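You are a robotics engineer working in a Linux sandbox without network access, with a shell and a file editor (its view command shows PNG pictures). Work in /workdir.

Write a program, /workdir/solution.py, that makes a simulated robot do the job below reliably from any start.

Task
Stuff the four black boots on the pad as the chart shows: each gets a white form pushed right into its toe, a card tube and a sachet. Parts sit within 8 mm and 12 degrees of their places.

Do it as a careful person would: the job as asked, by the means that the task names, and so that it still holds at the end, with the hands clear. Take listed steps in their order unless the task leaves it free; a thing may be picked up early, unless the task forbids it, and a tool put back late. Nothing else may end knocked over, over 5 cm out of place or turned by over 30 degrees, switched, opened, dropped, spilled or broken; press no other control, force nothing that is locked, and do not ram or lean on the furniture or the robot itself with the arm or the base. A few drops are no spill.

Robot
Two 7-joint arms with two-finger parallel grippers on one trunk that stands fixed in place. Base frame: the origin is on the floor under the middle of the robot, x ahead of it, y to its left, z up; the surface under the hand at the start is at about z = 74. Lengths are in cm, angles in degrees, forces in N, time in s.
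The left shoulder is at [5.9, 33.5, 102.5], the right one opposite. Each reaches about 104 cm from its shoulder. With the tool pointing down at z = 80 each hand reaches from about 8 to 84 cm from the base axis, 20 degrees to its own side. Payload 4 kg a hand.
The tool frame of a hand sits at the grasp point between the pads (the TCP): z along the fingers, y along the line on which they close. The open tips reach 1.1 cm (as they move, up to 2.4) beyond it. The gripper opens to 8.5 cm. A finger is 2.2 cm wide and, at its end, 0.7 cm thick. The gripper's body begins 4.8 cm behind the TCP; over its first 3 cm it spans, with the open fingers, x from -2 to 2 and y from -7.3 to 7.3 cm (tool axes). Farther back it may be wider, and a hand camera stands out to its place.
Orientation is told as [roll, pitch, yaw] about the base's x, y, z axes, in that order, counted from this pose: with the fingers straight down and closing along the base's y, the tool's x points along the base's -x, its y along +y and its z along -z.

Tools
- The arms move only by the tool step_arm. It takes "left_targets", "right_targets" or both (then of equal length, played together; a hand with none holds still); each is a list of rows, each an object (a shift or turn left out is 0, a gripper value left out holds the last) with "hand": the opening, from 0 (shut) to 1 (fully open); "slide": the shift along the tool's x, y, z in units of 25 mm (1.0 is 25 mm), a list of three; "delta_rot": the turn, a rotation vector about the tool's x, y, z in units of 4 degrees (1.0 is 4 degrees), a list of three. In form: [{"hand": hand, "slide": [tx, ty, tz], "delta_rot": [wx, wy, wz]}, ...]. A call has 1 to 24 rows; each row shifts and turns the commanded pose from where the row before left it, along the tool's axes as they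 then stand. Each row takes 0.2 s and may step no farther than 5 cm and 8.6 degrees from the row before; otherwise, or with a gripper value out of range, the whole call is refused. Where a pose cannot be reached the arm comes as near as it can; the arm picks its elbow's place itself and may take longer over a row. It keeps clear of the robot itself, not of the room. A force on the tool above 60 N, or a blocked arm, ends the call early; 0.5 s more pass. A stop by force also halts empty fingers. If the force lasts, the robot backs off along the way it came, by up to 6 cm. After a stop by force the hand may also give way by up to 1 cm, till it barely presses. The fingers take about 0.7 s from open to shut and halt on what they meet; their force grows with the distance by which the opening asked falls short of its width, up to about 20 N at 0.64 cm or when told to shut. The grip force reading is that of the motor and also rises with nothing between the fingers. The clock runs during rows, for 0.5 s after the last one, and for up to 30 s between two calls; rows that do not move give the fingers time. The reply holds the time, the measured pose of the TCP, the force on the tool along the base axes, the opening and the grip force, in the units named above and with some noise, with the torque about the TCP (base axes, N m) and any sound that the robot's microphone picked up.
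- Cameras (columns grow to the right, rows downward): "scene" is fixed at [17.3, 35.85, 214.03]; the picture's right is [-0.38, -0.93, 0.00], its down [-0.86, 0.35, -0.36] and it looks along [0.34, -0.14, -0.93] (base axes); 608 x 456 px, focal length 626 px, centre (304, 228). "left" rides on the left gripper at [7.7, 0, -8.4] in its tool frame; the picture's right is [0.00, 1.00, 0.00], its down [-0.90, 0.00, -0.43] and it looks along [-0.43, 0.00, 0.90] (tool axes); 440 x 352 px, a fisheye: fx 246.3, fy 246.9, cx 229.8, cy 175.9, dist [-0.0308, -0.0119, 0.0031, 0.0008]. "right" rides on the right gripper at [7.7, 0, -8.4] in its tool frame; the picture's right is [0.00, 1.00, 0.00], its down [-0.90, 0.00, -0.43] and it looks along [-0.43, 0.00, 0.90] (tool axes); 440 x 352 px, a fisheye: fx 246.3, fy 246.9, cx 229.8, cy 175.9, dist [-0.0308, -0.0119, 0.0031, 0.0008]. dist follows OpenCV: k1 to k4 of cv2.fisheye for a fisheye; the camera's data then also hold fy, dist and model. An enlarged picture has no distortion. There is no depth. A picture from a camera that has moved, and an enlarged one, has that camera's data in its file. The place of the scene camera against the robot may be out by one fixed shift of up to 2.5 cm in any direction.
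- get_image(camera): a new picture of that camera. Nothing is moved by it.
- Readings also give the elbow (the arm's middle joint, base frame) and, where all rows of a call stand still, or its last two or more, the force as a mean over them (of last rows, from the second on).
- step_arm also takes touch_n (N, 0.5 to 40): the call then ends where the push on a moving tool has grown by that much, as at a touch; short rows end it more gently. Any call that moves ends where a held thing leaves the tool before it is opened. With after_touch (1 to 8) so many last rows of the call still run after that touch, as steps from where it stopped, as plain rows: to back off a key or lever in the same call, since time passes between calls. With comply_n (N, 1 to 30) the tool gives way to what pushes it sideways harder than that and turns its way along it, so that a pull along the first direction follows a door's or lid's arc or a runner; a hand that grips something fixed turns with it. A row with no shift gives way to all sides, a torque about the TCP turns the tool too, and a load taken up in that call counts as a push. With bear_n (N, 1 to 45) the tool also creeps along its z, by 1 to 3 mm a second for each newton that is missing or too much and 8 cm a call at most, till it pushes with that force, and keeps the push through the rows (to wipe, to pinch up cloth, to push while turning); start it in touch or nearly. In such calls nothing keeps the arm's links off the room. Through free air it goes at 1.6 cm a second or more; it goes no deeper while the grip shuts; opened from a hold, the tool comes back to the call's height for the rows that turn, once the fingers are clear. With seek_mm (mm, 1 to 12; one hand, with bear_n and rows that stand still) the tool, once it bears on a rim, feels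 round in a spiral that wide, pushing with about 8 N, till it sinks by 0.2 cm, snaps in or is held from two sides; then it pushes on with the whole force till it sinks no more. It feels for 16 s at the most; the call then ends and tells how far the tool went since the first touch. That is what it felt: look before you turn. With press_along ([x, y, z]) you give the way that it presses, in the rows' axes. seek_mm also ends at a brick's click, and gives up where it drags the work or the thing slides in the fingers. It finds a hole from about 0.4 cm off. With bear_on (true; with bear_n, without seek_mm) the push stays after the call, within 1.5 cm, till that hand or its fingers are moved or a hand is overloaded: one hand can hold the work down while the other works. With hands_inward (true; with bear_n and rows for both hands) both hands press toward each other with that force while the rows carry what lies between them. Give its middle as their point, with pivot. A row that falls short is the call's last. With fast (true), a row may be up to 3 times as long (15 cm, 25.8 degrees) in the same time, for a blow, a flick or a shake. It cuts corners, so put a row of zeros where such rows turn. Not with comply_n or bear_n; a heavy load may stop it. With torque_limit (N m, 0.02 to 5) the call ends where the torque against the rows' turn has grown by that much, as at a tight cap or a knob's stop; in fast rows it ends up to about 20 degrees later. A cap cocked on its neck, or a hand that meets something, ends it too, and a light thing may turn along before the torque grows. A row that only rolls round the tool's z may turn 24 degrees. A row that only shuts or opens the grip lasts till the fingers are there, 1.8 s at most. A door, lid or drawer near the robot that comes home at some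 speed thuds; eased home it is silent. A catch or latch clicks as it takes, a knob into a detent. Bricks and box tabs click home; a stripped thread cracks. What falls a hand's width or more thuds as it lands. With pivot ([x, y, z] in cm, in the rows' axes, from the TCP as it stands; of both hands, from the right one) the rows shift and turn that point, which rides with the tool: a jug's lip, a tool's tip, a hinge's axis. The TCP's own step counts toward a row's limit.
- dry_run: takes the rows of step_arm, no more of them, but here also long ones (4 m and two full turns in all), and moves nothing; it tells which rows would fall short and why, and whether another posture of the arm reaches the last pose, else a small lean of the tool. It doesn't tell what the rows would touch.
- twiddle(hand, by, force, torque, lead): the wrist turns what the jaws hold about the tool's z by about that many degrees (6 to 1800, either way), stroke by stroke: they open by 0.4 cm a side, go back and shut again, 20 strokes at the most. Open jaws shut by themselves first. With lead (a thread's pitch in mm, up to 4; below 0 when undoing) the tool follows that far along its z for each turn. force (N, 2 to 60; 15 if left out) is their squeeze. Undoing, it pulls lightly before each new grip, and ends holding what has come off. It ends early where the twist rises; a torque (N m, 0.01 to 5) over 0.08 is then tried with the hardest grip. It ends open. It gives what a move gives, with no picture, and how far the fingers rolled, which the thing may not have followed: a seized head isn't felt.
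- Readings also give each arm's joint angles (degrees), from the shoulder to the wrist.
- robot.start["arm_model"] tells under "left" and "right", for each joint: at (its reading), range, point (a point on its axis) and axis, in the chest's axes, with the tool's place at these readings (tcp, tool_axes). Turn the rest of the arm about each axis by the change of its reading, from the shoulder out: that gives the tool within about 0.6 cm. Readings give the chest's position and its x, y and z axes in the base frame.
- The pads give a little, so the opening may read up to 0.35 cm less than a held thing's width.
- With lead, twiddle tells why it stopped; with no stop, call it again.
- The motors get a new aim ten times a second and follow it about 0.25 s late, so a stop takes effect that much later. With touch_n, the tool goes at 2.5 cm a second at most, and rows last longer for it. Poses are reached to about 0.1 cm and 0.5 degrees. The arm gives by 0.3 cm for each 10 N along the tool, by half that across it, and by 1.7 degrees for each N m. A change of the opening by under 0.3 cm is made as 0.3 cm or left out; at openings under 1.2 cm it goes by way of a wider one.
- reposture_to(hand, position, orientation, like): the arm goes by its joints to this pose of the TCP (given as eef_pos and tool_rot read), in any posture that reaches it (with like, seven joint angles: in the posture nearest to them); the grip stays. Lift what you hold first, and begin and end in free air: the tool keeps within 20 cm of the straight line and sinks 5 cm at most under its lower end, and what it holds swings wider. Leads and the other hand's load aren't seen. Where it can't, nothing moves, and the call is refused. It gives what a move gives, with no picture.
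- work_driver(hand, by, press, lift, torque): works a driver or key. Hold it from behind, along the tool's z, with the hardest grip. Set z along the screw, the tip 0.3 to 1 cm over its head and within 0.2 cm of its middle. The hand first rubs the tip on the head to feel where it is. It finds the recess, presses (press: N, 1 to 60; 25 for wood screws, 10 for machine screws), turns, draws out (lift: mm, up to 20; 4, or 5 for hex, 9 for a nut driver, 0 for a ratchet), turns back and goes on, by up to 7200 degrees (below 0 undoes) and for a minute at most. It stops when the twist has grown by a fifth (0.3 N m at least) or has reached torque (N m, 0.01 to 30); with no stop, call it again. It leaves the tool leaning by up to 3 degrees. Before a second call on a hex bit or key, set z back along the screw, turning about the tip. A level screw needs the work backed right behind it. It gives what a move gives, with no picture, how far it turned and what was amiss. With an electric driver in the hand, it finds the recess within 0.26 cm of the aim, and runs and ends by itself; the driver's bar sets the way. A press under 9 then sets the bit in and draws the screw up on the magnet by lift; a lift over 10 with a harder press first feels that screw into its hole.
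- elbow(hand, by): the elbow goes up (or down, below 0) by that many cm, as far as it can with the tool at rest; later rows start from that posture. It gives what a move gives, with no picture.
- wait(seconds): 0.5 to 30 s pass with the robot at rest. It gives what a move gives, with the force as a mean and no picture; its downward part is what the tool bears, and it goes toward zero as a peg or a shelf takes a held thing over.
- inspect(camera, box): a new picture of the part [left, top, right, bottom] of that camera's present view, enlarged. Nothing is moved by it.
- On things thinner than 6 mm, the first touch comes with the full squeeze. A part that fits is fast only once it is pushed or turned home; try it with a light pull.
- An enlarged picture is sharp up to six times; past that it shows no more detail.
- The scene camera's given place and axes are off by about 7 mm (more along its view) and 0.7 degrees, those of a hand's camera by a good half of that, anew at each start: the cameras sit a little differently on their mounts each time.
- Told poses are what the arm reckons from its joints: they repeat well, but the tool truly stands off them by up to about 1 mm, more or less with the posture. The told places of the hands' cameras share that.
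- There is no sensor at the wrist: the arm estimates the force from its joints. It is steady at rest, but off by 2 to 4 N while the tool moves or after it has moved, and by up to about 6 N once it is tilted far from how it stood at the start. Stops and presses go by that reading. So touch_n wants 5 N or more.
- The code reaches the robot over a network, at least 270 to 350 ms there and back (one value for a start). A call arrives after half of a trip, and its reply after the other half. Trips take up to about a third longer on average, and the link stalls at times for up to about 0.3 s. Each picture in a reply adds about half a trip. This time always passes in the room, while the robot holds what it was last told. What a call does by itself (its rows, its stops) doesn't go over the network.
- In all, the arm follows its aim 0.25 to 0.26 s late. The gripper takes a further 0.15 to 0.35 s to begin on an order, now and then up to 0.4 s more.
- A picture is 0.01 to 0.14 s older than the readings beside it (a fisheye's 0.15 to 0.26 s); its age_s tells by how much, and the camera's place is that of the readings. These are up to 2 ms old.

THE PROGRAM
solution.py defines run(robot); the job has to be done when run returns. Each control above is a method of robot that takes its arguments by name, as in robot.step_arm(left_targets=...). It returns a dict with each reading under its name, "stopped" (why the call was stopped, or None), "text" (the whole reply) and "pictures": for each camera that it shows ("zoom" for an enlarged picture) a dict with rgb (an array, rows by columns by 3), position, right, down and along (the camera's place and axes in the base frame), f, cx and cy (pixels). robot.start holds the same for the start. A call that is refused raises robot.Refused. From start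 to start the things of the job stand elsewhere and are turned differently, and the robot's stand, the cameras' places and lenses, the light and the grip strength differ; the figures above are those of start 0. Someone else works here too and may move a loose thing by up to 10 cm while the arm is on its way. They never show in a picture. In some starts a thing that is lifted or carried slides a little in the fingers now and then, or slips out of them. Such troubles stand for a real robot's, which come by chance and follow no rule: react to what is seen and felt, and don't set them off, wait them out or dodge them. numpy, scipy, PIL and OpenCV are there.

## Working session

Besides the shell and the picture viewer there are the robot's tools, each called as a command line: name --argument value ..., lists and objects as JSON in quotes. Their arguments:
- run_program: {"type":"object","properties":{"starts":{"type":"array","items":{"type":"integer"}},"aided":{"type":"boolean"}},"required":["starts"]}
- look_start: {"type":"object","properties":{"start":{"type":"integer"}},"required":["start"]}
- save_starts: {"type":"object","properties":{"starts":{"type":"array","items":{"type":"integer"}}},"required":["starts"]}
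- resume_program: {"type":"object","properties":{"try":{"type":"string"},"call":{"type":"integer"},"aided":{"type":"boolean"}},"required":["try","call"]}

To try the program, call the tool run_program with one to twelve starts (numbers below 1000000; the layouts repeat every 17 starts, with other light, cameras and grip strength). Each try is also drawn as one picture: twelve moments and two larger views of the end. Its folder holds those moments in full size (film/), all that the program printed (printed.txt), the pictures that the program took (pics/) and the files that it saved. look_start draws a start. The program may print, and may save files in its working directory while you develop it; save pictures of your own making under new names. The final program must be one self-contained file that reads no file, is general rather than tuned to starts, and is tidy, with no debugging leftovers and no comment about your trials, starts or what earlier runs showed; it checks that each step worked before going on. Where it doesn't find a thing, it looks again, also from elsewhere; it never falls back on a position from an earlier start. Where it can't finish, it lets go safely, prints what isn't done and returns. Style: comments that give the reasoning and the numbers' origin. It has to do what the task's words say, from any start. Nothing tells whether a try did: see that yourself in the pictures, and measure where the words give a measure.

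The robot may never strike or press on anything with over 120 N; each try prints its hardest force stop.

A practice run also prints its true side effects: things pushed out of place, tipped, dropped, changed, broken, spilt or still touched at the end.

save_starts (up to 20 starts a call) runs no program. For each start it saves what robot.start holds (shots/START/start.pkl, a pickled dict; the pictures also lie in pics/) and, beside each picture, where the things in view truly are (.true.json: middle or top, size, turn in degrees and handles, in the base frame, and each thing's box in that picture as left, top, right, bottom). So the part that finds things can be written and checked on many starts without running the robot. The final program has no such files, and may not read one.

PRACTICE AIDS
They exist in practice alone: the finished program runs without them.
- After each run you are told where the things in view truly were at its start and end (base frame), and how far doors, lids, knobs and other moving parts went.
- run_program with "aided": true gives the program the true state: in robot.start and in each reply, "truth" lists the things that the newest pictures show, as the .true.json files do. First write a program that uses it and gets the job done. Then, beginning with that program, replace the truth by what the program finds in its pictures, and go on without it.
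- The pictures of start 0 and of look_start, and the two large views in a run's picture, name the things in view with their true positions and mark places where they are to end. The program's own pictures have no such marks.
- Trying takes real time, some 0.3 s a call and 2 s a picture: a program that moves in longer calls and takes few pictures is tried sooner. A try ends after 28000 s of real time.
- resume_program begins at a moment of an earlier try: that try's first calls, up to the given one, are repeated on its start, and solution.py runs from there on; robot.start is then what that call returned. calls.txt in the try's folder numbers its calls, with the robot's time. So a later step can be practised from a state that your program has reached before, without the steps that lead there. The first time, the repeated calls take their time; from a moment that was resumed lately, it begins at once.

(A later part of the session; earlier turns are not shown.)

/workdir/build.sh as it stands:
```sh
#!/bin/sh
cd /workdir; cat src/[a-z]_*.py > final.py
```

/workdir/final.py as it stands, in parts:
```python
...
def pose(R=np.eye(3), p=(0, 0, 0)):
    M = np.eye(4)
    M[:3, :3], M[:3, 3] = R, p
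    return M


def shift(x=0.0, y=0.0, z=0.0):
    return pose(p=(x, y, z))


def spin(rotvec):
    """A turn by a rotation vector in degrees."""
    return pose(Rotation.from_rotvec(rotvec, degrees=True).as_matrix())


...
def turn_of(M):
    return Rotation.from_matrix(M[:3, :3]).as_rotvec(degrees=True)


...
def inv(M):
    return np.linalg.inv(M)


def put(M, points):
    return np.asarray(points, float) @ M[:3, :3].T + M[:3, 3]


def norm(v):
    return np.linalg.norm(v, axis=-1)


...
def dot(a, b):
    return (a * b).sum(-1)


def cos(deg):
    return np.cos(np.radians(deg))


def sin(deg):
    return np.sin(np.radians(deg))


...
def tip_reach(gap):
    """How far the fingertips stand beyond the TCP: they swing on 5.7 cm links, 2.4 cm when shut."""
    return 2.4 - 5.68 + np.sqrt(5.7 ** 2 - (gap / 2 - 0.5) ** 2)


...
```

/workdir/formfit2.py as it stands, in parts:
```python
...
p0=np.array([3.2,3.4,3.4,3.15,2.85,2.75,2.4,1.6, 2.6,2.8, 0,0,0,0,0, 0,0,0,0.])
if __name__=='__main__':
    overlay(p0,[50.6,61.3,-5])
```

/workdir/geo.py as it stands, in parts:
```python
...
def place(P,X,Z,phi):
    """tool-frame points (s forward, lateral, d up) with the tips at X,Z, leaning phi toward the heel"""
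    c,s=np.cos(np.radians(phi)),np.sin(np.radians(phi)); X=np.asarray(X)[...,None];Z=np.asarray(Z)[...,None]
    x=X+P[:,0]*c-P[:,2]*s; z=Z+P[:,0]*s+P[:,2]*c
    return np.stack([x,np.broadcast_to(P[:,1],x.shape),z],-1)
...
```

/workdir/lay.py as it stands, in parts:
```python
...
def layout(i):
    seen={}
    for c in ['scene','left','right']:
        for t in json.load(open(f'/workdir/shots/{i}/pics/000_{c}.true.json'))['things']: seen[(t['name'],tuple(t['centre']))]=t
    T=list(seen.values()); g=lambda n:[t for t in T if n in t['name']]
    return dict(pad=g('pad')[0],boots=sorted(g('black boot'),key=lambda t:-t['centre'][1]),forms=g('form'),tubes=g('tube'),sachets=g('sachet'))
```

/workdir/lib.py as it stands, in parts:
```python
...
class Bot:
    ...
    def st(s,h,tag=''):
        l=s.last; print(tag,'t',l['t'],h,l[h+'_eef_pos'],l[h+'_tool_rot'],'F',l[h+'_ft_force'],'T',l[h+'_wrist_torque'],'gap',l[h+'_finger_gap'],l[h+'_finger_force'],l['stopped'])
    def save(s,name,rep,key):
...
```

run_program --starts '[0]' --aided true

```text
start 0: the program ran to its end; ended at 606 s after 325 calls; force stops 1, the hardest at 60 N; side effects: none; picture: runs/012_start0/film.png
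truly, at the start (base frame, cm): marked boot pad middle [62.2, 16.5, 74.2], turned -90.0 degrees; left black boot middle [62.1, 34.7, 84.2], turned 0.0 degrees; right black boot middle [62.1, 23.5, 84.2], turned 0.0 degrees; left black boot middle [62.1, 9.5, 84.2], turned 0.0 degrees; right black boot middle [62.1, -1.7, 84.2], turned 0.0 degrees; white shoe form middle [50.1, 48.1, 78.9], turned 3.0 degrees; card tube middle [60.7, -14.5, 82.0], turned 77.0 degrees; silica gel sachet middle [44.3, -16.7, 77.1], turned -89.0 degrees; white shoe form middle [50.6, 61.2, 78.9], turned -5.0 degrees; card tube middle [70.3, -31.4, 82.0], turned -39.0 degrees; silica gel sachet middle [44.4, -23.9, 77.1], turned -89.0 degrees; white shoe form middle [69.2, 47.6, 78.9], turned -1.0 degrees; card tube middle [71.9, -14.5, 82.0], turned 111.0 degrees; silica gel sachet middle [49.3, -16.6, 77.1], turned -89.0 degrees; white shoe form middle [79.7, 59.1, 78.9], turned 7.0 degrees; card tube middle [94.4, -15.7, 82.0], turned 95.0 degrees
truly, at the end (base frame, cm): marked boot pad middle [62.3, 16.5, 74.2], turned -90.0 degrees; left black boot middle [62.3, 34.8, 84.2], turned -1.0 degrees; right black boot middle [62.3, 23.5, 84.2], turned 0.0 degrees; left black boot middle [62.2, 9.5, 84.2], turned 0.0 degrees; right black boot middle [62.2, -1.7, 84.2], turned 0.0 degrees; white shoe form middle [63.4, 35.2, 81.9], turned -5.0 degrees; card tube middle [54.7, 34.4, 90.9], turned 60.0 degrees; white shoe form middle [66.0, 23.4, 81.4], turned 1.0 degrees; card tube middle [54.3, 9.8, 85.7], turned -39.0 degrees; white shoe form middle [66.1, 9.5, 81.4], turned 0.0 degrees; card tube middle [54.3, 23.7, 85.7], turned 127.0 degrees; white shoe form middle [65.9, -1.8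, 81.4], turned 1.0 degrees; card tube middle [54.3, -1.6, 85.7], turned 96.0 degrees; link plate middle [50.2, 76.6, 77.2], turned 0.0 degrees; link pin middle [49.5, 81.6, 77.4], turned -90.0 degrees; left sole middle [62.4, -60.9, 76.7], turned 0.0 degrees
, 84.2], 0.0, 0)
  done [251] ([0.2, 0.0, -0.15], 96.0, 1) boot ([62.2, -1.8, 84.2], 0.0, 0)
sachet [ 44.3 -16.7] right 0 0 [ 8.   0.  27.7] 29.9 0.5
  pre [254] ([0.0, 0.0, -0.0], -89.0, 0) boot ([62.2, -1.8, 84.2], 0.0, 0)
  gap 0.77 19.8
  lift [258] ([0.09, 0.06, 0.08], -89.0, 1) boot ([62.2, -1.8, 84.2], 0.0, 0)
  over [261] ([-0.07, -0.01, -0.24], 0.0, 1) boot ([62.2, -1.8, 84.2], 0.0, 0)
  gap 0.77 True
   [264 step_arm said: ['heard: thud']]
  done [268] ([0.1, 0.0, -0.15], -1.0, 1) boot ([62.2, -1.8, 84.2], 0.0, 0)
sachet [ 44.4 -23.9] right 0 0 [ 8.   0.  10.5] 25.8 0.5
  pre [272] ([0.0, 0.0, -0.0], -89.0, 0) boot ([62.2, -1.8, 84.2], 0.0, 0)
  gap 0.77 19.6
  lift [276] ([-0.01, -0.03, -0.04], -89.0, 1) boot ([62.2, -1.8, 84.2], 0.0, 0)
  over [279] ([-0.02, -0.03, -0.3], 0.0, 0) boot ([62.2, 9.4, 84.2], 0.0, 0)
  gap 0.77 True
   [282 step_arm said: ['heard: thud']]
  done [286] ([0.1, -0.1, -0.15], 3.0, 2) boot ([62.2, 9.4, 84.2], 0.0, 0)
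sachet [ 49.3 -16.6] left 0 0 [ 8.   0.  36.5] 25.6 3.8
  pre [292] ([0.0, 0.0, -0.0], -89.0, 0) boot ([62.2, -1.8, 84.2], 0.0, 0)
  gap 0.77 19.6
  lift [296] ([-0.07, 0.02, -0.57], -89.0, 1) boot ([62.2, -1.8, 84.2], 0.0, 0)
  over [299] ([-0.05, -0.09, -0.56], 0.0, 1) boot ([62.2, 23.4, 84.2], 0.0, 0)
  gap 0.71 True
   [302 step_arm said: ['heard: thud']]
  done [306] ([0.2, 0.1, -0.15], -3.0, 1) boot ([62.2, 23.4, 84.2], 0.0, 0)
sachet [ 49.4 -23.8] left 15 0 [ 8.   0.  38.1] 30.1 3.6
  pre [309] ([4.7, 22.1, 3.2], -1.0, 1) boot ([62.2, -1.8, 84.2], 0.0, 0)
  gap 0.77 20.2
  lift [313] ([4.73, 22.06, -2.85], -1.0, 1) boot ([62.2, -1.8, 84.2], 0.0, 0)
  over [316] ([0.24, -11.07, -18.51], -3.0, 1) boot ([62.1, 35.3, 84.5], 0.0, 4)
  gap 0.77 True
   [317 step_arm stopped: stopped in row 8 (left hand): the force on the tool passed its limit at 60 N (the readings are from after the stop); the commanded pose is now the measured one]
   [317 step_arm said: ['stops so far: 1, the hardest at 60 N', 'stopped in row 8 (left hand): the force on the tool passed its limit at 60 N (the readings are from after the stop); the commanded pose is now the measured one']]
   [319 step_arm said: ['stops so far: 1, the hardest at 60 N']]
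   [320 step_arm said: ['stops so far: 1, the hardest at 60 N']]
   [322 step_arm said: ['stops so far: 1, the hardest at 60 N']]
  done [323] ([0.3, -11.0, -0.15], -4.0, 1) boot ([62.3, 34.8, 84.2], -1.0, 0)
   [325 step_arm said: ['stops so far: 1, the hardest at 60 N']]
cpu 4.9 calls 325
```

```bash
cd /workdir; cat runs/012_start0/printed.txt
```

```text
[4, 4, 4, 3]
form [50.1 48.1] 3 (18, 30, 2, 1) slack 10.7 clear 5.1
  pre [55] ([0.0, 0.0, 0.0], 3.0, 3) boot ([62.1, 34.7, 84.2], 0.0, 0)
  near [57] ([0.0, 0.0, 0.0], 3.0, 3) boot ([62.1, 34.7, 84.2], 0.0, 0)
  gap 0.68
  lift [61] ([0.06, 0.08, -0.05], 5.0, 4) boot ([62.1, 34.7, 84.2], 0.0, 0)
  over [64] ([-0.11, 0.05, -0.05], 3.0, 55) boot ([62.1, 34.7, 84.2], 0.0, 0)
  gap 0.68 True
  mouth [66] ([-0.24, 0.15, 0.51], 2.0, 64) boot ([62.1, 34.7, 84.2], 0.0, 0)
  down [68] ([0.02, 0.08, 0.37], 4.0, 62) boot ([62.2, 34.7, 84.2], 0.0, 0)
  low [-0.3  1.1  3.9] [70] ([-0.15, 0.05, 0.33], 2.0, 24) boot ([62.2, 34.7, 84.2], 0.0, 0)
  landed [75] ([-2.6, 0.3, 0.4], 2.0, 2) boot ([62.2, 34.7, 84.2], 0.0, 0)
  push slack 1 [32. 29. 35. 32. 41. 50. 51. 45.]
  push0 [79] ([-2.6, 0.3, 0.4], 2.0, 2) boot ([62.2, 34.7, 84.2], 0.0, 0)
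  push1 [-1.8 -0.3  0.6] [81] ([-5.05, 0.2, 0.5], 1.0, 5) boot ([62.2, 34.7, 84.2], 0.0, 0)
  done [85] ([-5.05, 0.2, 0.5], 1.0, 5) boot ([62.2, 34.7, 84.2], 0.0, 0)
form [50.6 61.2] -5 (18, 30, 2, 1) slack 7.3 clear 5.9
  pre [88] ([0.0, 0.0, 0.0], -5.0, 3) boot ([62.2, 34.7, 84.2], 0.0, 0)
  near [90] ([0.0, 0.0, 0.0], -5.0, 3) boot ([62.2, 34.7, 84.2], 0.0, 0)
  gap 0.68
  lift [94] ([0.09, 0.09, -0.07], -3.0, 3) boot ([62.2, 34.7, 84.2], 0.0, 0)
  over [97] ([-0.08, 0.08, -0.29], 4.0, 55) boot ([62.1, 23.5, 84.2], 0.0, 0)
  gap 0.65 True
  mouth [99] ([-0.42, 0.18, 0.05], 5.0, 63) boot ([62.2, 23.5, 84.2], 0.0, 0)
  down [101] ([-0.2, 0.15, -0.01], 7.0, 62) boot ([62.2, 23.5, 84.2], 0.0, 0)
  low [-1.2  0.4  1.3] [103] ([-0.12, 0.22, -0.03], 4.0, 24) boot ([62.2, 23.5, 84.2], 0.0, 0)
  landed [108] ([-1.8, 0.0, 0.0], 3.0, 5) boot ([62.2, 23.5, 84.2], 0.0, 0)
  push slack 1 [31. 28. 35. 31. 40. 49. 52. 47.]
   [111 step_arm stopped: stopped in row 15 (left hand): the force on the tool changed by as much as was asked; the commanded pose now lies on the row's line, as far along as the tool got]
   [111 step_arm said: ["stopped in row 15 (left hand): the force on the tool changed by as much as was asked; the commanded pose now lies on the row's line, as far along as the tool got"]]
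  push0 [112] ([-1.7, 0.0, 0.0], 3.0, 5) boot ([62.2, 23.5, 84.2], 0.0, 0)
  push1 [-1.3  0.1  1. ] [114] ([-0.05, -0.1, 0.0], 1.0, 3) boot ([62.2, 23.5, 84.2], 0.0, 0)
  done [118] ([-0.05, -0.1, 0.0], 1.0, 3) boot ([62.2, 23.5, 84.2], 0.0, 0)
form [69.2 47.6] -1 (18, 30, 2, 1) slack 19.5 clear 5.9
  pre [121] ([0.0, 0.0, 0.0], -1.0, 3) boot ([62.2, 34.7, 84.2], 0.0, 0)
  near [123] ([0.0, 0.0, 0.0], -1.0, 3) boot ([62.2, 34.7, 84.2], 0.0, 0)
  gap 0.68
  lift [127] ([0.03, 0.06, -0.1], 1.0, 4) boot ([62.2, 34.7, 84.2], 0.0, 0)
  over [130] ([-0.11, 0.11, -0.07], 2.0, 55) boot ([62.1, 9.5, 84.2], 0.0, 0)
  gap 0.68 True
  mouth [132] ([-0.37, 0.0, -0.07], 4.0, 63) boot ([62.2, 9.5, 84.2], 0.0, 0)
  down [134] ([-0.14, 0.12, 0.02], 5.0, 62) boot ([62.2, 9.4, 84.3], 0.0, 0)
  low [-0.7  0.8  2. ] [136] ([-0.09, 0.16, -0.1], 3.0, 24) boot ([62.2, 9.4, 84.2], 0.0, 0)
  landed [141] ([-1.5, 0.2, 0.0], 3.0, 5) boot ([62.2, 9.4, 84.2], 0.0, 0)
  push slack 1 [27. 24. 30. 28. 37. 45. 53. 57.]
  push0 [145] ([-1.4, 0.2, 0.0], 3.0, 5) boot ([62.2, 9.4, 84.2], 0.0, 0)
  push1 [-0.3 -1.1  1.2] [147] ([0.05, 0.0, 0.0], 0.0, 3) boot ([62.2, 9.4, 84.2], 0.0, 0)
  done [151] ([0.05, 0.0, 0.0], 0.0, 3) boot ([62.2, 9.4, 84.2], 0.0, 0)
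form [79.7 59.1] 7 (18, 30, 2, 1) slack 26.2 clear 5.9
  pre [154] ([0.0, 0.0, 0.0], 7.0, 3) boot ([62.2, 34.7, 84.2], 0.0, 0)
  near [156] ([0.0, 0.0, 0.0], 7.0, 3) boot ([62.2, 34.7, 84.2], 0.0, 0)
  gap 0.68
  lift [160] ([0.13, -0.01, -0.21], 9.0, 3) boot ([62.2, 34.7, 84.2], 0.0, 0)
  over [164] ([-0.23, 0.1, -0.18], 3.0, 55) boot ([62.2, -1.7, 84.2], 0.0, 0)
  gap 0.68 True
  mouth [166] ([-0.25, 0.11, -0.07], 5.0, 63) boot ([62.2, -1.7, 84.2], 0.0, 0)
  down [168] ([-0.07, 0.16, -0.12], 7.0, 62) boot ([62.2, -1.7, 84.2], 0.0, 0)
  low [-1.1  0.4  1.3] [170] ([0.16, 0.12, -0.14], 3.0, 24) boot ([62.2, -1.7, 84.2], 0.0, 0)
  landed [175] ([-1.8, 0.0, 0.0], 2.0, 5) boot ([62.2, -1.7, 84.2], 0.0, 0)
  push slack 1 [20. 16. 22. 18. 27. 36. 44. 50.]
   [178 step_arm stopped: stopped in row 15 (left hand): the force on the tool changed by as much as was asked; the commanded pose now lies on the row's line, as far along as the tool got]
   [178 step_arm said: ["stopped in row 15 (left hand): the force on the tool changed by as much as was asked; the commanded pose now lies on the row's line, as far along as the tool got"]]
  push0 [179] ([-1.6, 0.0, 0.0], 2.0, 5) boot ([62.2, -1.8, 84.2], 0.0, 0)
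  push1 [-0.7  0.3  0.7] [181] ([-0.05, -0.2, 0.0], 1.0, 2) boot ([62.2, -1.8, 84.2], 0.0, 0)
  done [185] ([-0.05, -0.2, 0.0], 1.0, 2) boot ([62.2, -1.8, 84.2], 0.0, 0)
tube [ 60.7 -14.5] left 20 [ 8.   0.  20.1] [ 6.4  0.  29.9]
  pre [188] ([0.0, 0.0, 0.0], 77.0, 0) boot ([62.2, -1.8, 84.2], 0.0, 0)
  gap 5.41 7.7
  lift [192] ([-0.07, -0.08, -0.17], 77.0, 0) boot ([62.2, -1.8, 84.2], 0.0, 0)
  over [195] ([0.04, -0.04, -0.06], 77.0, 0) boot ([62.2, 34.7, 84.2], 0.0, 0)
  gap 5.41 True
  down [197] ([-0.17, 0.0, 3.07], 75.0, 1) boot ([62.2, 34.7, 84.2], 0.0, 0)
   [198 step_arm stopped: stopped in row 3 (left hand): the force on the tool changed by as much as was asked; the commanded pose now lies on the row's line, as far along as the tool got]
   [198 step_arm said: ["stopped in row 3 (left hand): the force on the tool changed by as much as was asked; the commanded pose now lies on the row's line, as far along as the tool got"]]
  set [0.1 1.1 3.4] [198] ([-0.24, 0.03, 3.05], 75.0, 1) boot ([62.2, 34.7, 84.2], 0.0, 0)
  done [201] ([-0.1, 0.0, 5.65], 75.0, 0) boot ([62.2, 34.7, 84.2], 0.0, 0)
tube [ 71.9 -14.5] left 30 [  7.9 -15.   14.8] [ 5.3  0.  21.4]
  pre [204] ([0.0, 0.0, 0.0], 111.0, 0) boot ([62.2, -1.8, 84.2], 0.0, 0)
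  gap 5.47 9.3
  lift [208] ([0.12, -0.07, 0.06], 111.0, 0) boot ([62.2, -1.8, 84.2], 0.0, 0)
  over [211] ([0.11, 0.01, 0.03], 126.0, 1) boot ([62.2, 23.4, 84.2], 0.0, 0)
  gap 5.47 True
  down [213] ([0.09, -0.02, 0.01], 126.0, 1) boot ([62.2, 23.4, 84.2], 0.0, 0)
  set [-0.9 -0.8  0.9] [214] ([0.11, -0.04, 2.08], 126.0, 1) boot ([62.2, 23.4, 84.2], 0.0, 0)
  done [217] ([0.2, 0.1, -0.15], 127.0, 1) boot ([62.2, 23.4, 84.2], 0.0, 0)
tube [ 70.3 -31.4] right 10 [ 8.   0.  38.6] [ 7.9  0.  12.8]
  pre [222] ([0.0, 0.0, 0.0], -39.0, 0) boot ([62.2, -1.8, 84.2], 0.0, 0)
  gap 5.44 8.5
  lift [226] ([0.08, 0.06, -0.0], -39.0, 1) boot ([62.2, -1.8, 84.2], 0.0, 0)
  over [229] ([0.07, 0.04, -0.07], -39.0, 1) boot ([62.2, 9.4, 84.2], 0.0, 0)
  gap 5.44 True
  down [231] ([0.04, 0.1, -0.02], -39.0, 1) boot ([62.2, 9.4, 84.2], 0.0, 0)
  set [ 1.4 -1.4  0.9] [232] ([0.02, 0.1, 1.97], -39.0, 1) boot ([62.2, 9.4, 84.2], 0.0, 0)
  done [235] ([0.2, 0.2, -0.15], -39.0, 1) boot ([62.2, 9.4, 84.2], 0.0, 0)
tube [ 94.4 -15.7] right 50 [ 8.   0.  25.2] [ 4.1  0.  26.5]
  pre [238] ([0.0, 0.0, 0.0], 95.0, 0) boot ([62.2, -1.8, 84.2], 0.0, 0)
  gap 5.47 9.5
  lift [242] ([0.12, -0.02, -0.05], 95.0, 0) boot ([62.2, -1.8, 84.2], 0.0, 0)
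  over [245] ([0.11, -0.02, 0.04], 95.0, 0) boot ([62.2, -1.8, 84.2], 0.0, 0)
  gap 5.47 True
  down [247] ([0.11, 0.02, 0.09], 95.0, 0) boot ([62.2, -1.8, 84.2], 0.0, 0)
  set [-0.6 -1.6  1.1] [248] ([0.07, 0.06, 2.13], 95.0, 0) boot ([62.2, -1.8, 84.2], 0.0, 0)
  done [251] ([0.2, 0.0, -0.15], 96.0, 1) boot ([62.2, -1.8, 84.2], 0.0, 0)
sachet [ 44.3 -16.7] right 0 0 [ 8.   0.  27.7] 29.9 0.5
  pre [254] ([0.0, 0.0, -0.0], -89.0, 0) boot ([62.2, -1.8, 84.2], 0.0, 0)
  gap 0.77 19.8
  lift [258] ([0.09, 0.06, 0.08], -89.0, 1) boot ([62.2, -1.8, 84.2], 0.0, 0)
  over [261] ([-0.07, -0.01, -0.24], 0.0, 1) boot ([62.2, -1.8, 84.2], 0.0, 0)
  gap 0.77 True
   [264 step_arm said: ['heard: thud']]
  done [268] ([0.1, 0.0, -0.15], -1.0, 1) boot ([62.2, -1.8, 84.2], 0.0, 0)
sachet [ 44.4 -23.9] right 0 0 [ 8.   0.  10.5] 25.8 0.5
  pre [272] ([0.0, 0.0, -0.0], -89.0, 0) boot ([62.2, -1.8, 84.2], 0.0, 0)
  gap 0.77 19.6
  lift [276] ([-0.01, -0.03, -0.04], -89.0, 1) boot ([62.2, -1.8, 84.2], 0.0, 0)
  over [279] ([-0.02, -0.03, -0.3], 0.0, 0) boot ([62.2, 9.4, 84.2], 0.0, 0)
  gap 0.77 True
   [282 step_arm said: ['heard: thud']]
  done [286] ([0.1, -0.1, -0.15], 3.0, 2) boot ([62.2, 9.4, 84.2], 0.0, 0)
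sachet [ 49.3 -16.6] left 0 0 [ 8.   0.  36.5] 25.6 3.8
  pre [292] ([0.0, 0.0, -0.0], -89.0, 0) boot ([62.2, -1.8, 84.2], 0.0, 0)
  gap 0.77 19.6
  lift [296] ([-0.07, 0.02, -0.57], -89.0, 1) boot ([62.2, -1.8, 84.2], 0.0, 0)
  over [299] ([-0.05, -0.09, -0.56], 0.0, 1) boot ([62.2, 23.4, 84.2], 0.0, 0)
  gap 0.71 True
   [302 step_arm said: ['heard: thud']]
  done [306] ([0.2, 0.1, -0.15], -3.0, 1) boot ([62.2, 23.4, 84.2], 0.0, 0)
sachet [ 49.4 -23.8] left 15 0 [ 8.   0.  38.1] 30.1 3.6
  pre [309] ([4.7, 22.1, 3.2], -1.0, 1) boot ([62.2, -1.8, 84.2], 0.0, 0)
  gap 0.77 20.2
  lift [313] ([4.73, 22.06, -2.85], -1.0, 1) boot ([62.2, -1.8, 84.2], 0.0, 0)
  over [316] ([0.24, -11.07, -18.51], -3.0, 1) boot ([62.1, 35.3, 84.5], 0.0, 4)
  gap 0.77 True
   [317 step_arm stopped: stopped in row 8 (left hand): the force on the tool passed its limit at 60 N (the readings are from after the stop); the commanded pose is now the measured one]
   [317 step_arm said: ['stops so far: 1, the hardest at 60 N', 'stopped in row 8 (left hand): the force on the tool passed its limit at 60 N (the readings are from after the stop); the commanded pose is now the measured one']]
   [319 step_arm said: ['stops so far: 1, the hardest at 60 N']]
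   [320 step_arm said: ['stops so far: 1, the hardest at 60 N']]
   [322 step_arm said: ['stops so far: 1, the hardest at 60 N']]
  done [323] ([0.3, -11.0, -0.15], -4.0, 1) boot ([62.3, 34.8, 84.2], -1.0, 0)
   [325 step_arm said: ['stops so far: 1, the hardest at 60 N']]
cpu 4.9 calls 325
```

```bash
cd /workdir; cat > ds.py <<'E'
import pickle,cv2,numpy as np,glob,sys
def load(run):
    d=glob.glob(f'/workdir/runs/{int(run):03d}_*')[0]; return pickle.load(open(d+'/rec.pkl','rb'))
def pics(R,tag=None,ns=None):
    out=[]
    for e in R['log']:
        if e['pics'] and (tag is None or e['tag'].startswith(tag)) and (ns is None or e['n'] in ns):
            for k,p in e['pics'].items(): out.append(dict(p,n=e['n'],tag=e['tag'],truth=e['truth'],read=e['read'],side=e['kw'].get('camera'),key=k))
    return out
def sheet(ims,labels,out='v/a.png',cols=4,sc=1.0,g=0.7):
    L=[]
    for im,l in zip(ims,labels):
        im=(255*(im/255.)**g).astype(np.uint8)
        if sc!=1: im=cv2.resize(im,None,fx=sc,fy=sc,interpolation=cv2.INTER_CUBIC if sc>1 else cv2.INTER_AREA)
        im=np.ascontiguousarray(im[...,::-1]); cv2.putText(im,l,(3,14),0,0.5,(0,255,255),1); L.append(im)
    H=max(i.shape[0] for i in L);W=max(i.shape[1] for i in L); M=np.zeros(((len(L)+cols-1)//cols*H,cols*W,3),np.uint8)
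    for k,i in enumerate(L): M[k//cols*H:k//cols*H+i.shape[0],k%cols*W:k%cols*W+i.shape[1]]=i
    cv2.imwrite('/workdir/'+out,M)
if __name__=='__main__':
    R=load(sys.argv[1]); a=sys.argv[2]
    if a[0].isdigit():
        ns=set()
        for part in a.split(','):
            lo,_,hi=part.partition('-'); ns|=set(range(int(lo),int(hi or lo)+1))
        P=pics(R,ns=ns)
    else: P=[p for t in a.split(',') for p in pics(R,t)]
    sheet([p['rgb'] for p in P],[f"{p['n']} {p['tag']}" for p in P],cols=int(sys.argv[3]) if len(sys.argv)>3 else 4,sc=float(sys.argv[4]) if len(sys.argv)>4 else 0.9,g=float(sys.argv[5]) if len(sys.argv)>5 else 0.7)
E
python ds.py 12 55-85
```

```text
(no output)
```

View /workdir/v/a.png

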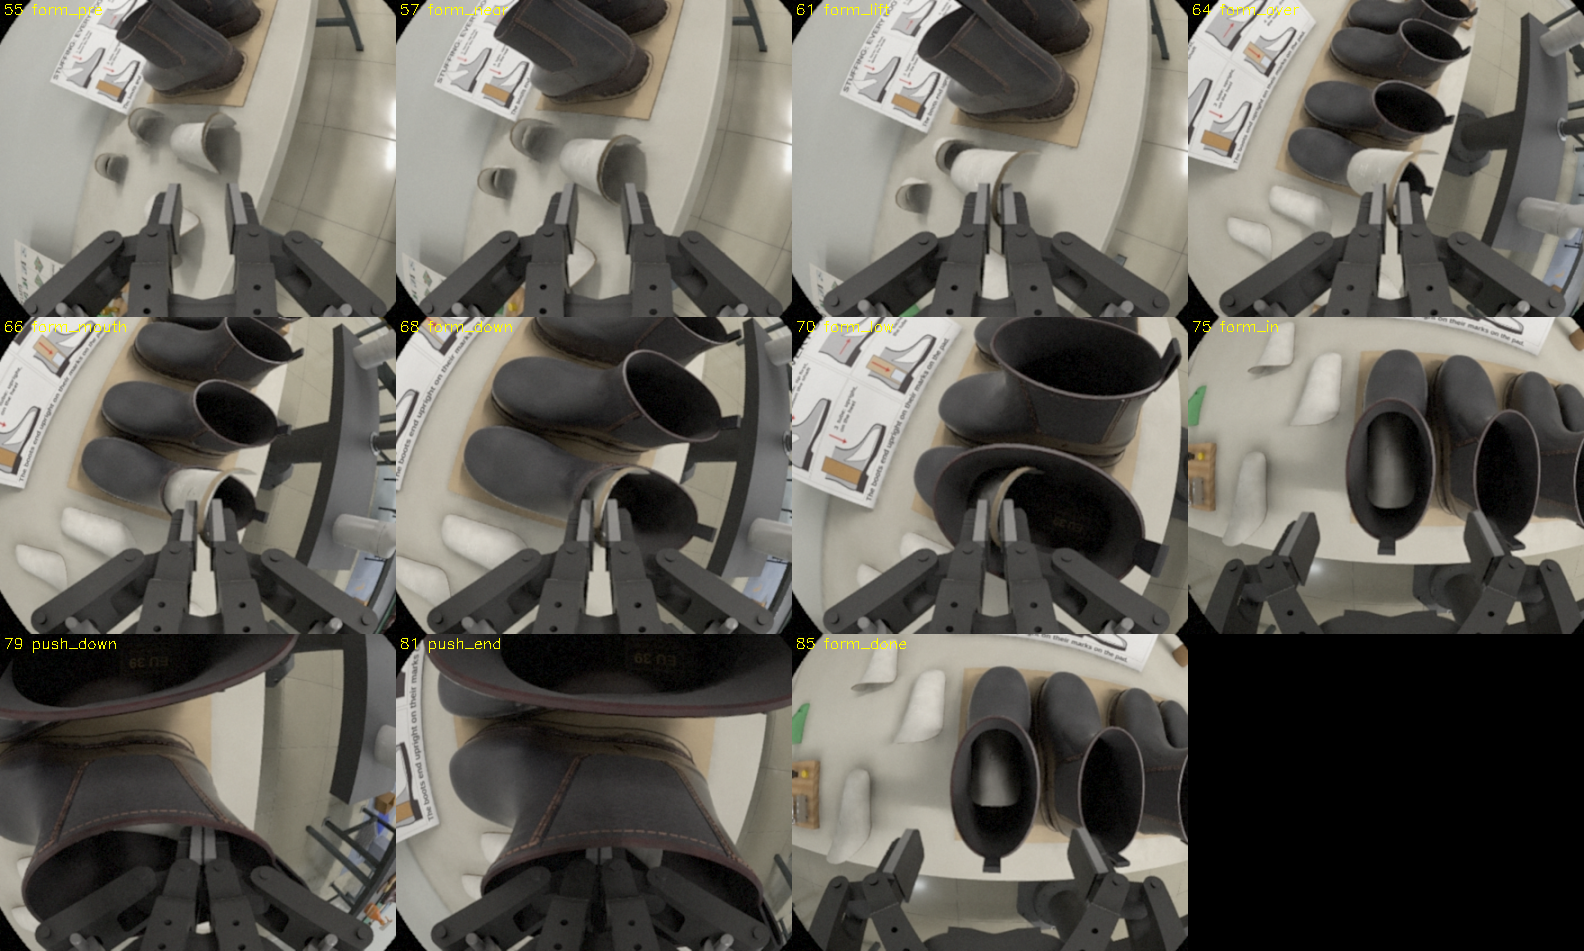

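```bash
cd /workdir; python ds.py 12 survey 4 0.9 0.8; cp v/a.png v/b.png; python ds.py 12 219-235,254-268 4 0.9 0.8
```

```text
(no output)
```

View /workdir/v/b.png

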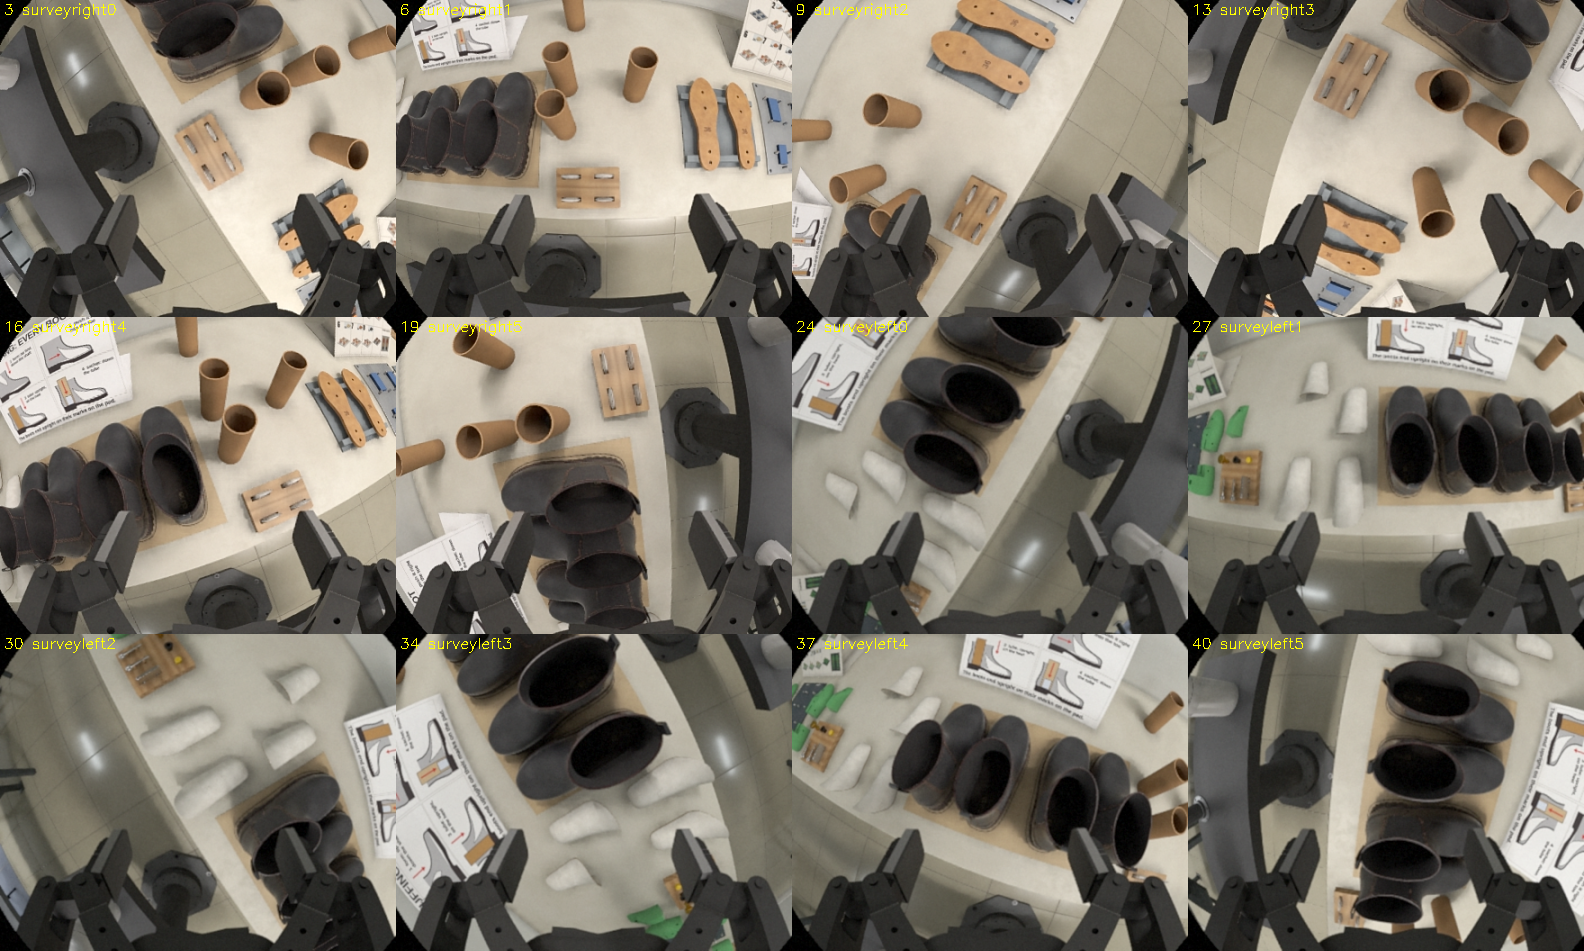

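View /workdir/v/a.png

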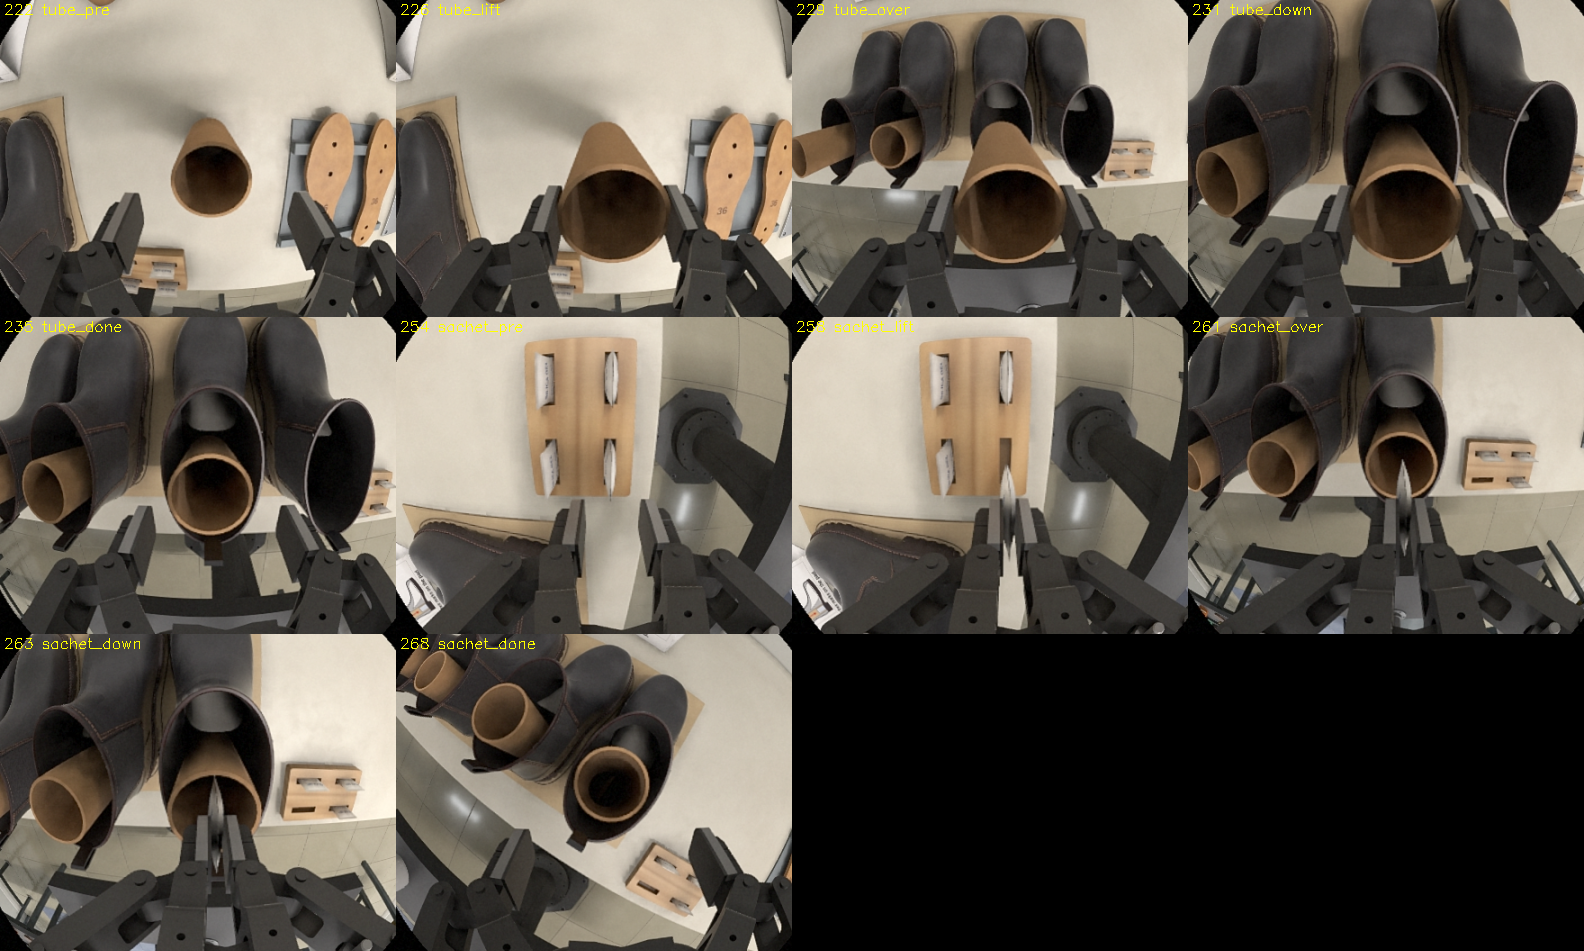

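```bash
cd /workdir; cat > src/d_view.py <<'E'


# ---------------------------------------------------------------- pictures

CAMERA = shift(7.7, 0, -8.4) @ spin(-25.56 * Y) @ spin(90 * Z)  # the hand camera in the tool frame, as told


class View:
    """A hand camera's picture. The mount is the correction to the camera's told place."""

    def __init__(self, picture, gap, mount=np.eye(4)):
        self.rgb, self.gap = picture["rgb"], gap
        axes = np.c_[picture["right"], picture["down"], picture["along"]]
        self.told = pose(Rotation.from_matrix(axes).as_matrix(), picture["position"])
        self.focal = np.array([picture["f"], picture.get("fy", picture["f"])])
        self.centre = np.array([picture["cx"], picture["cy"]])
        self.lens = np.r_[picture["dist"][::-1], 1]
        # The square root evens out the grain and the contrast between black leather and white pulp.
        self.tone = gaussian_filter(16 * np.sqrt(self.rgb.astype(np.float32) + 2), (0.7, 0.7, 0))
        self.remount(mount)

    def remount(self, mount):
        self.camera = self.told @ mount
        self.eye = self.camera[:3, 3]
        self.free = self.unhidden()

    def project(self, points):
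        p = (points - self.eye) @ self.camera[:3, :3]
        r = np.hypot(p[..., 0], p[..., 1]) + 1e-9
        angle = np.minimum(np.arctan2(r, p[..., 2]), 1.4)
        return self.centre + self.focal * p[..., :2] * (angle * np.polyval(self.lens, angle ** 2) / r)[..., None]

    def rays(self, pixels):
        """Unit rays in the camera's own axes."""
        q = (pixels - self.centre) / self.focal
        r = angle = norm(q)[..., None] + 1e-9
        for _ in range(8):
            angle = r / np.polyval(self.lens, angle ** 2)
        return np.concatenate([np.sin(angle) * q / r, np.cos(angle)], -1)

    def unhidden(self):
        """The pixels that show the room: not the hand, the picture's border or the fisheye's black corners."""
        mask = np.zeros(self.rgb.shape[:2], np.uint8)
        cv2.circle(mask, tuple(self.centre.astype(int).tolist()), 238, 1, -1)
        mask[:2] = mask[-2:] = mask[:, :2] = mask[:, -2:] = 0
        g, r = self.gap / 2, tip_reach(self.gap)
        pieces = [[(1.1, g, r), (1.1, g + 0.7, r), (1.1, g + 1.35, r - 1.1), (1.1, g, r - 3.8), (1.1, g + 1.35, r - 3.8)],
                  [(1.4, g, r - 3.7), (1.4, g + 2, r - 3.7), (1.4, g + 3.3, r - 4.6), (1.95, 0.3, -6.5),
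                   (1.95, g + 0.1, r - 4.2), (1.4, 6.5 + 0.22 * g, -6.3), (2.0, 5, -8)],
                  [(2.1, 0, -4.7), (2.1, 2.5, -4.7), (2.1, 4, -8), (2.1, 0, -8)]]
        for piece, side in itertools.product(pieces, (-1, 1)):
            corners = np.vstack([np.multiply(piece, (front, side, 1)) for front in (-1, 1)])
            pixels = self.project(put(self.told @ inv(CAMERA), corners))
            cv2.fillConvexPoly(mask, cv2.convexHull(pixels.round().astype(np.int32)), 0)
        return cv2.erode(mask, np.ones((5, 5), np.uint8)) > 0

    def shows(self, pixels):
        u, v = np.moveaxis(pixels.round().astype(int), -1, 0)
        return self.free[v.clip(0, self.free.shape[0] - 1), u.clip(0, self.free.shape[1] - 1)]

    def sample(self, pixels):
        q = pixels.astype(np.float32).reshape(len(pixels), -1, 2)
        return cv2.remap(self.tone, q, None, cv2.INTER_LINEAR, borderMode=cv2.BORDER_REPLICATE).reshape(
            *pixels.shape[:-1], 3)


def calibrate(views):
    """The camera's true seat on its mount: the correction that makes the rays to matched features meet."""
    sift = cv2.SIFT_create(contrastThreshold=0.02, enable_precise_upscale=True)
    found = []
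    for view in views:
        grey = cv2.cvtColor(view.rgb, cv2.COLOR_RGB2GRAY)
        grey = cv2.resize(grey, None, fx=2, fy=2, interpolation=cv2.INTER_CUBIC)
        keys, looks = sift.detectAndCompute(grey, view.free.astype(np.uint8).repeat(2, 0).repeat(2, 1))
        found.append((view.rays(np.array([k.pt for k in keys]) / 2 - 0.25), looks))
    pairs = []
    for i, j in itertools.combinations(range(len(views)), 2):
        if norm(views[i].eye - views[j].eye) > 3:
            for a, b in cv2.BFMatcher().knnMatch(found[i][1], found[j][1], k=2):
                if a.distance < 0.7 * b.distance:
                    pairs.append([i, j, *found[i][0][a.queryIdx], *found[j][0][a.trainIdx]])
    pairs = np.array(pairs).reshape(-1, 8)
    told = np.array([view.told for view in views])

    def misses(x, pairs):
        cameras = told @ shift(*x[:3]) @ spin(x[3:])
        A, B = cameras[pairs[:, 0].astype(int)], cameras[pairs[:, 1].astype(int)]
        a, b = dot(A[:, :3, :3], pairs[:, None, 2:5]), dot(B[:, :3, :3], pairs[:, None, 5:])
        across_a, across_b = (np.cross(B[:, :3, 3] - A[:, :3, 3], ray) for ray in (a, b))
        return views[0].focal[0] * dot(across_a, b) / np.hypot(norm(across_a), norm(across_b))  # pixels

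    x = np.zeros(6)
    for limit in (6, 2, 1):  # pixels; the told error of 0.4 cm and 0.4 degrees is the prior
        good = pairs[abs(misses(x, pairs)) < limit]
        x = least_squares(lambda x: np.r_[misses(x, good), 0.3 * x / 0.4], x, loss="soft_l1", f_scale=0.3).x
    return shift(*x[:3]) @ spin(x[3:]), len(good)
E
./build.sh; cat > vis.py <<'E'
from final import *
import ds
def mk(p,mount=np.eye(4)):
    v=View(p,p['read'][p['side']+'_finger_gap'],mount); v.p=p; return v
def mounts(R):
    out={}
    for side in ('left','right'):
        V=[mk(p) for p in ds.pics(R,'survey'+side)]; out[side],n=calibrate(V)
    return out
def truth(p,name,near=None):
    c=[t for t in p['truth'] if name in t['name']]
    return c if near is None else min(c,key=lambda t:norm(np.subtract(t['centre'][:len(near)],near)))
def draw(v,pts=(),sc=2,g=0.7,col=((255,0,0),(0,255,0),(0,128,255),(255,255,0)),box=None):
    im=(255*(v.rgb/255.)**g).astype(np.uint8); o=np.zeros(2)
    if box is not None:
        x0,y0,x1,y1=[int(a) for a in box]; x0=max(x0,0);y0=max(y0,0); im=im[y0:y1,x0:x1]; o=np.array([x0,y0])
    im=cv2.resize(im,None,fx=sc,fy=sc,interpolation=cv2.INTER_CUBIC)
    for P,c in zip(pts,col):
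        if len(P)==0: continue
        for q in (v.project(P) if P.shape[-1]==3 else P).reshape(-1,2): cv2.circle(im,tuple(((q-o+.5)*sc*4-2).round().astype(int).tolist()),4,c,-1,cv2.LINE_AA,2)
    return im
E
cat > t.py <<'E'
from vis import *
import time
np.set_printoptions(suppress=True,precision=2)
R=ds.load(12)
print(CAMERA[:3,:3].T)
for side in ('left','right'):
    V=[mk(p) for p in ds.pics(R,'survey'+side)]; t=time.time(); M,n=calibrate(V); print(side,M[:3,3],turn_of(M),n,time.time()-t)
    V=[mk(p) for p in ds.pics(R) if p['side']==side][:45:2]; M,n=calibrate(V); print(side,M[:3,3],turn_of(M),n)
m=mounts(R); ims=[]
for p in ds.pics(R,ns=[24,55,61,79,226,258]):
    v=mk(p,m[p['side']]); im=v.rgb.copy(); e=cv2.Canny(v.free.astype(np.uint8)*255,10,20)>0; im[e]=(255,0,0); ims.append(im)
ds.sheet(ims,['']*6,cols=3,sc=1.2)
E
python t.py
```

```text
[[ 0.    1.    0.  ]
 [-0.9   0.   -0.43]
 [-0.43  0.    0.9 ]]
left [ 0.23 -0.11  0.02] [-0.39  0.28  0.2 ] 1078 1.3057079315185547
left [ 0.13 -0.06 -0.17] [-0.32  0.36  0.25] 7783
right [-0.42  0.2   0.73] [-0.35  0.03  0.01] 402 1.6366024017333984
right [-0.43  0.24  0.82] [-0.25  0.02  0.29] 409
```

View /workdir/v/a.png

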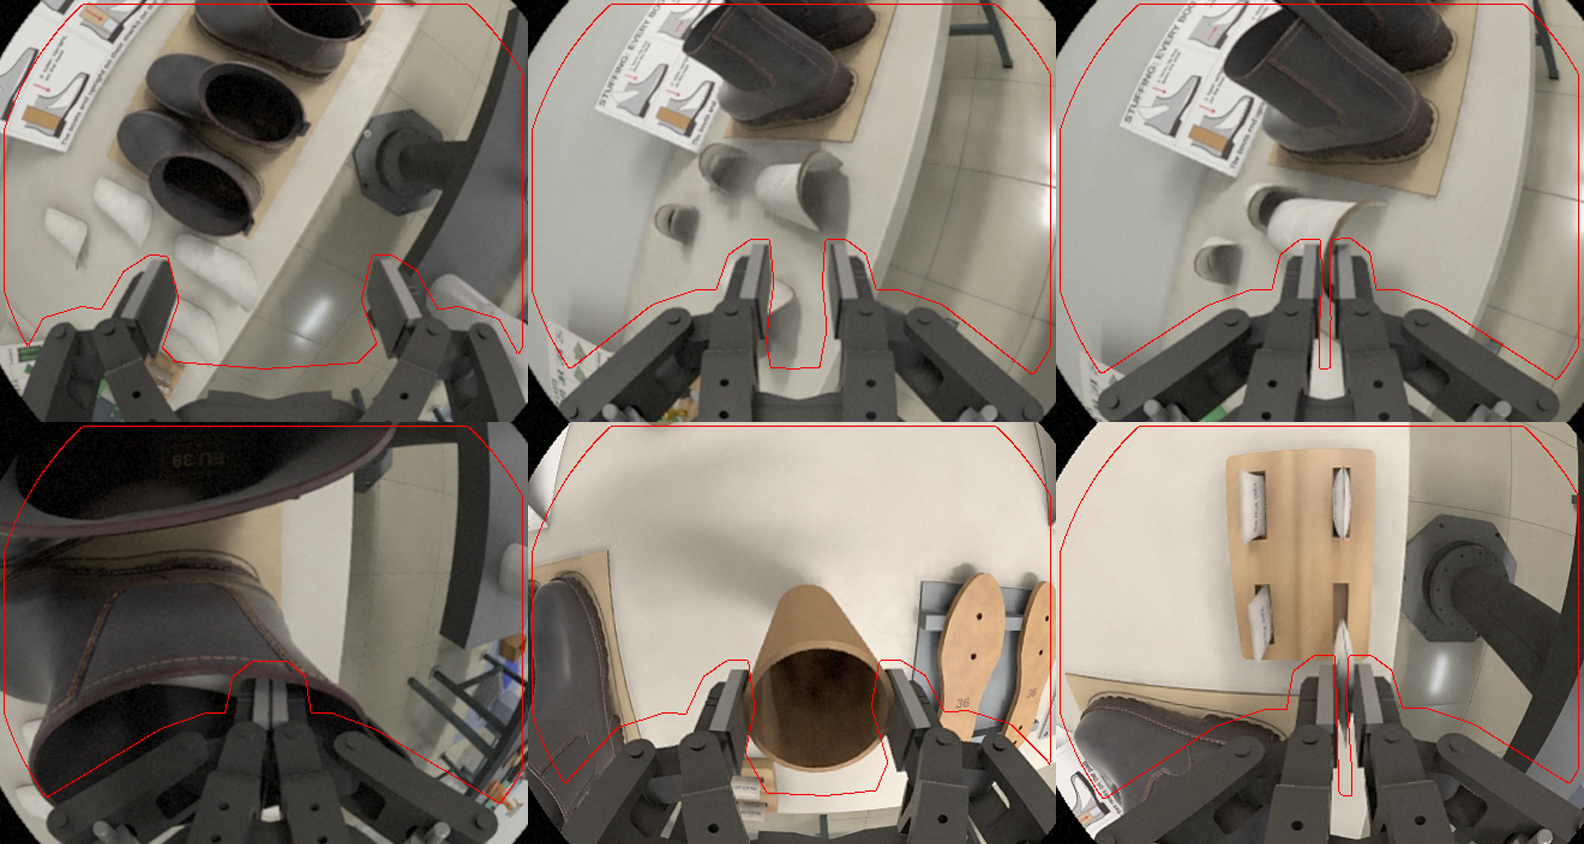

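```bash
cd /workdir; cat > t.py <<'E'
from vis import *
R=ds.load(12); ims=[]
for side in ('left','right'):
    P=ds.pics(R,'survey'+side); im=np.mean([p['rgb'] for p in P],0).astype(np.uint8)
    v=mk(dict(P[0],rgb=im)); T=v.told@inv(CAMERA); g=v.gap/2; r=tip_reach(v.gap); print(v.gap,r)
    pts=put(T,[(x,s*y,z) for s in(-1,1) for x in (1.1,-1.1) for y in (g,g+.65) for z in (r,r-3.75)])
    ims.append(draw(v,[pts],sc=4,g=0.6,box=(20,195,440,352)))
ds.sheet(ims,['']*2,cols=1,g=1,sc=0.93)
E
python t.py
```

```text
8.52 1.0039701212776921
8.52 1.0039701212776921
```

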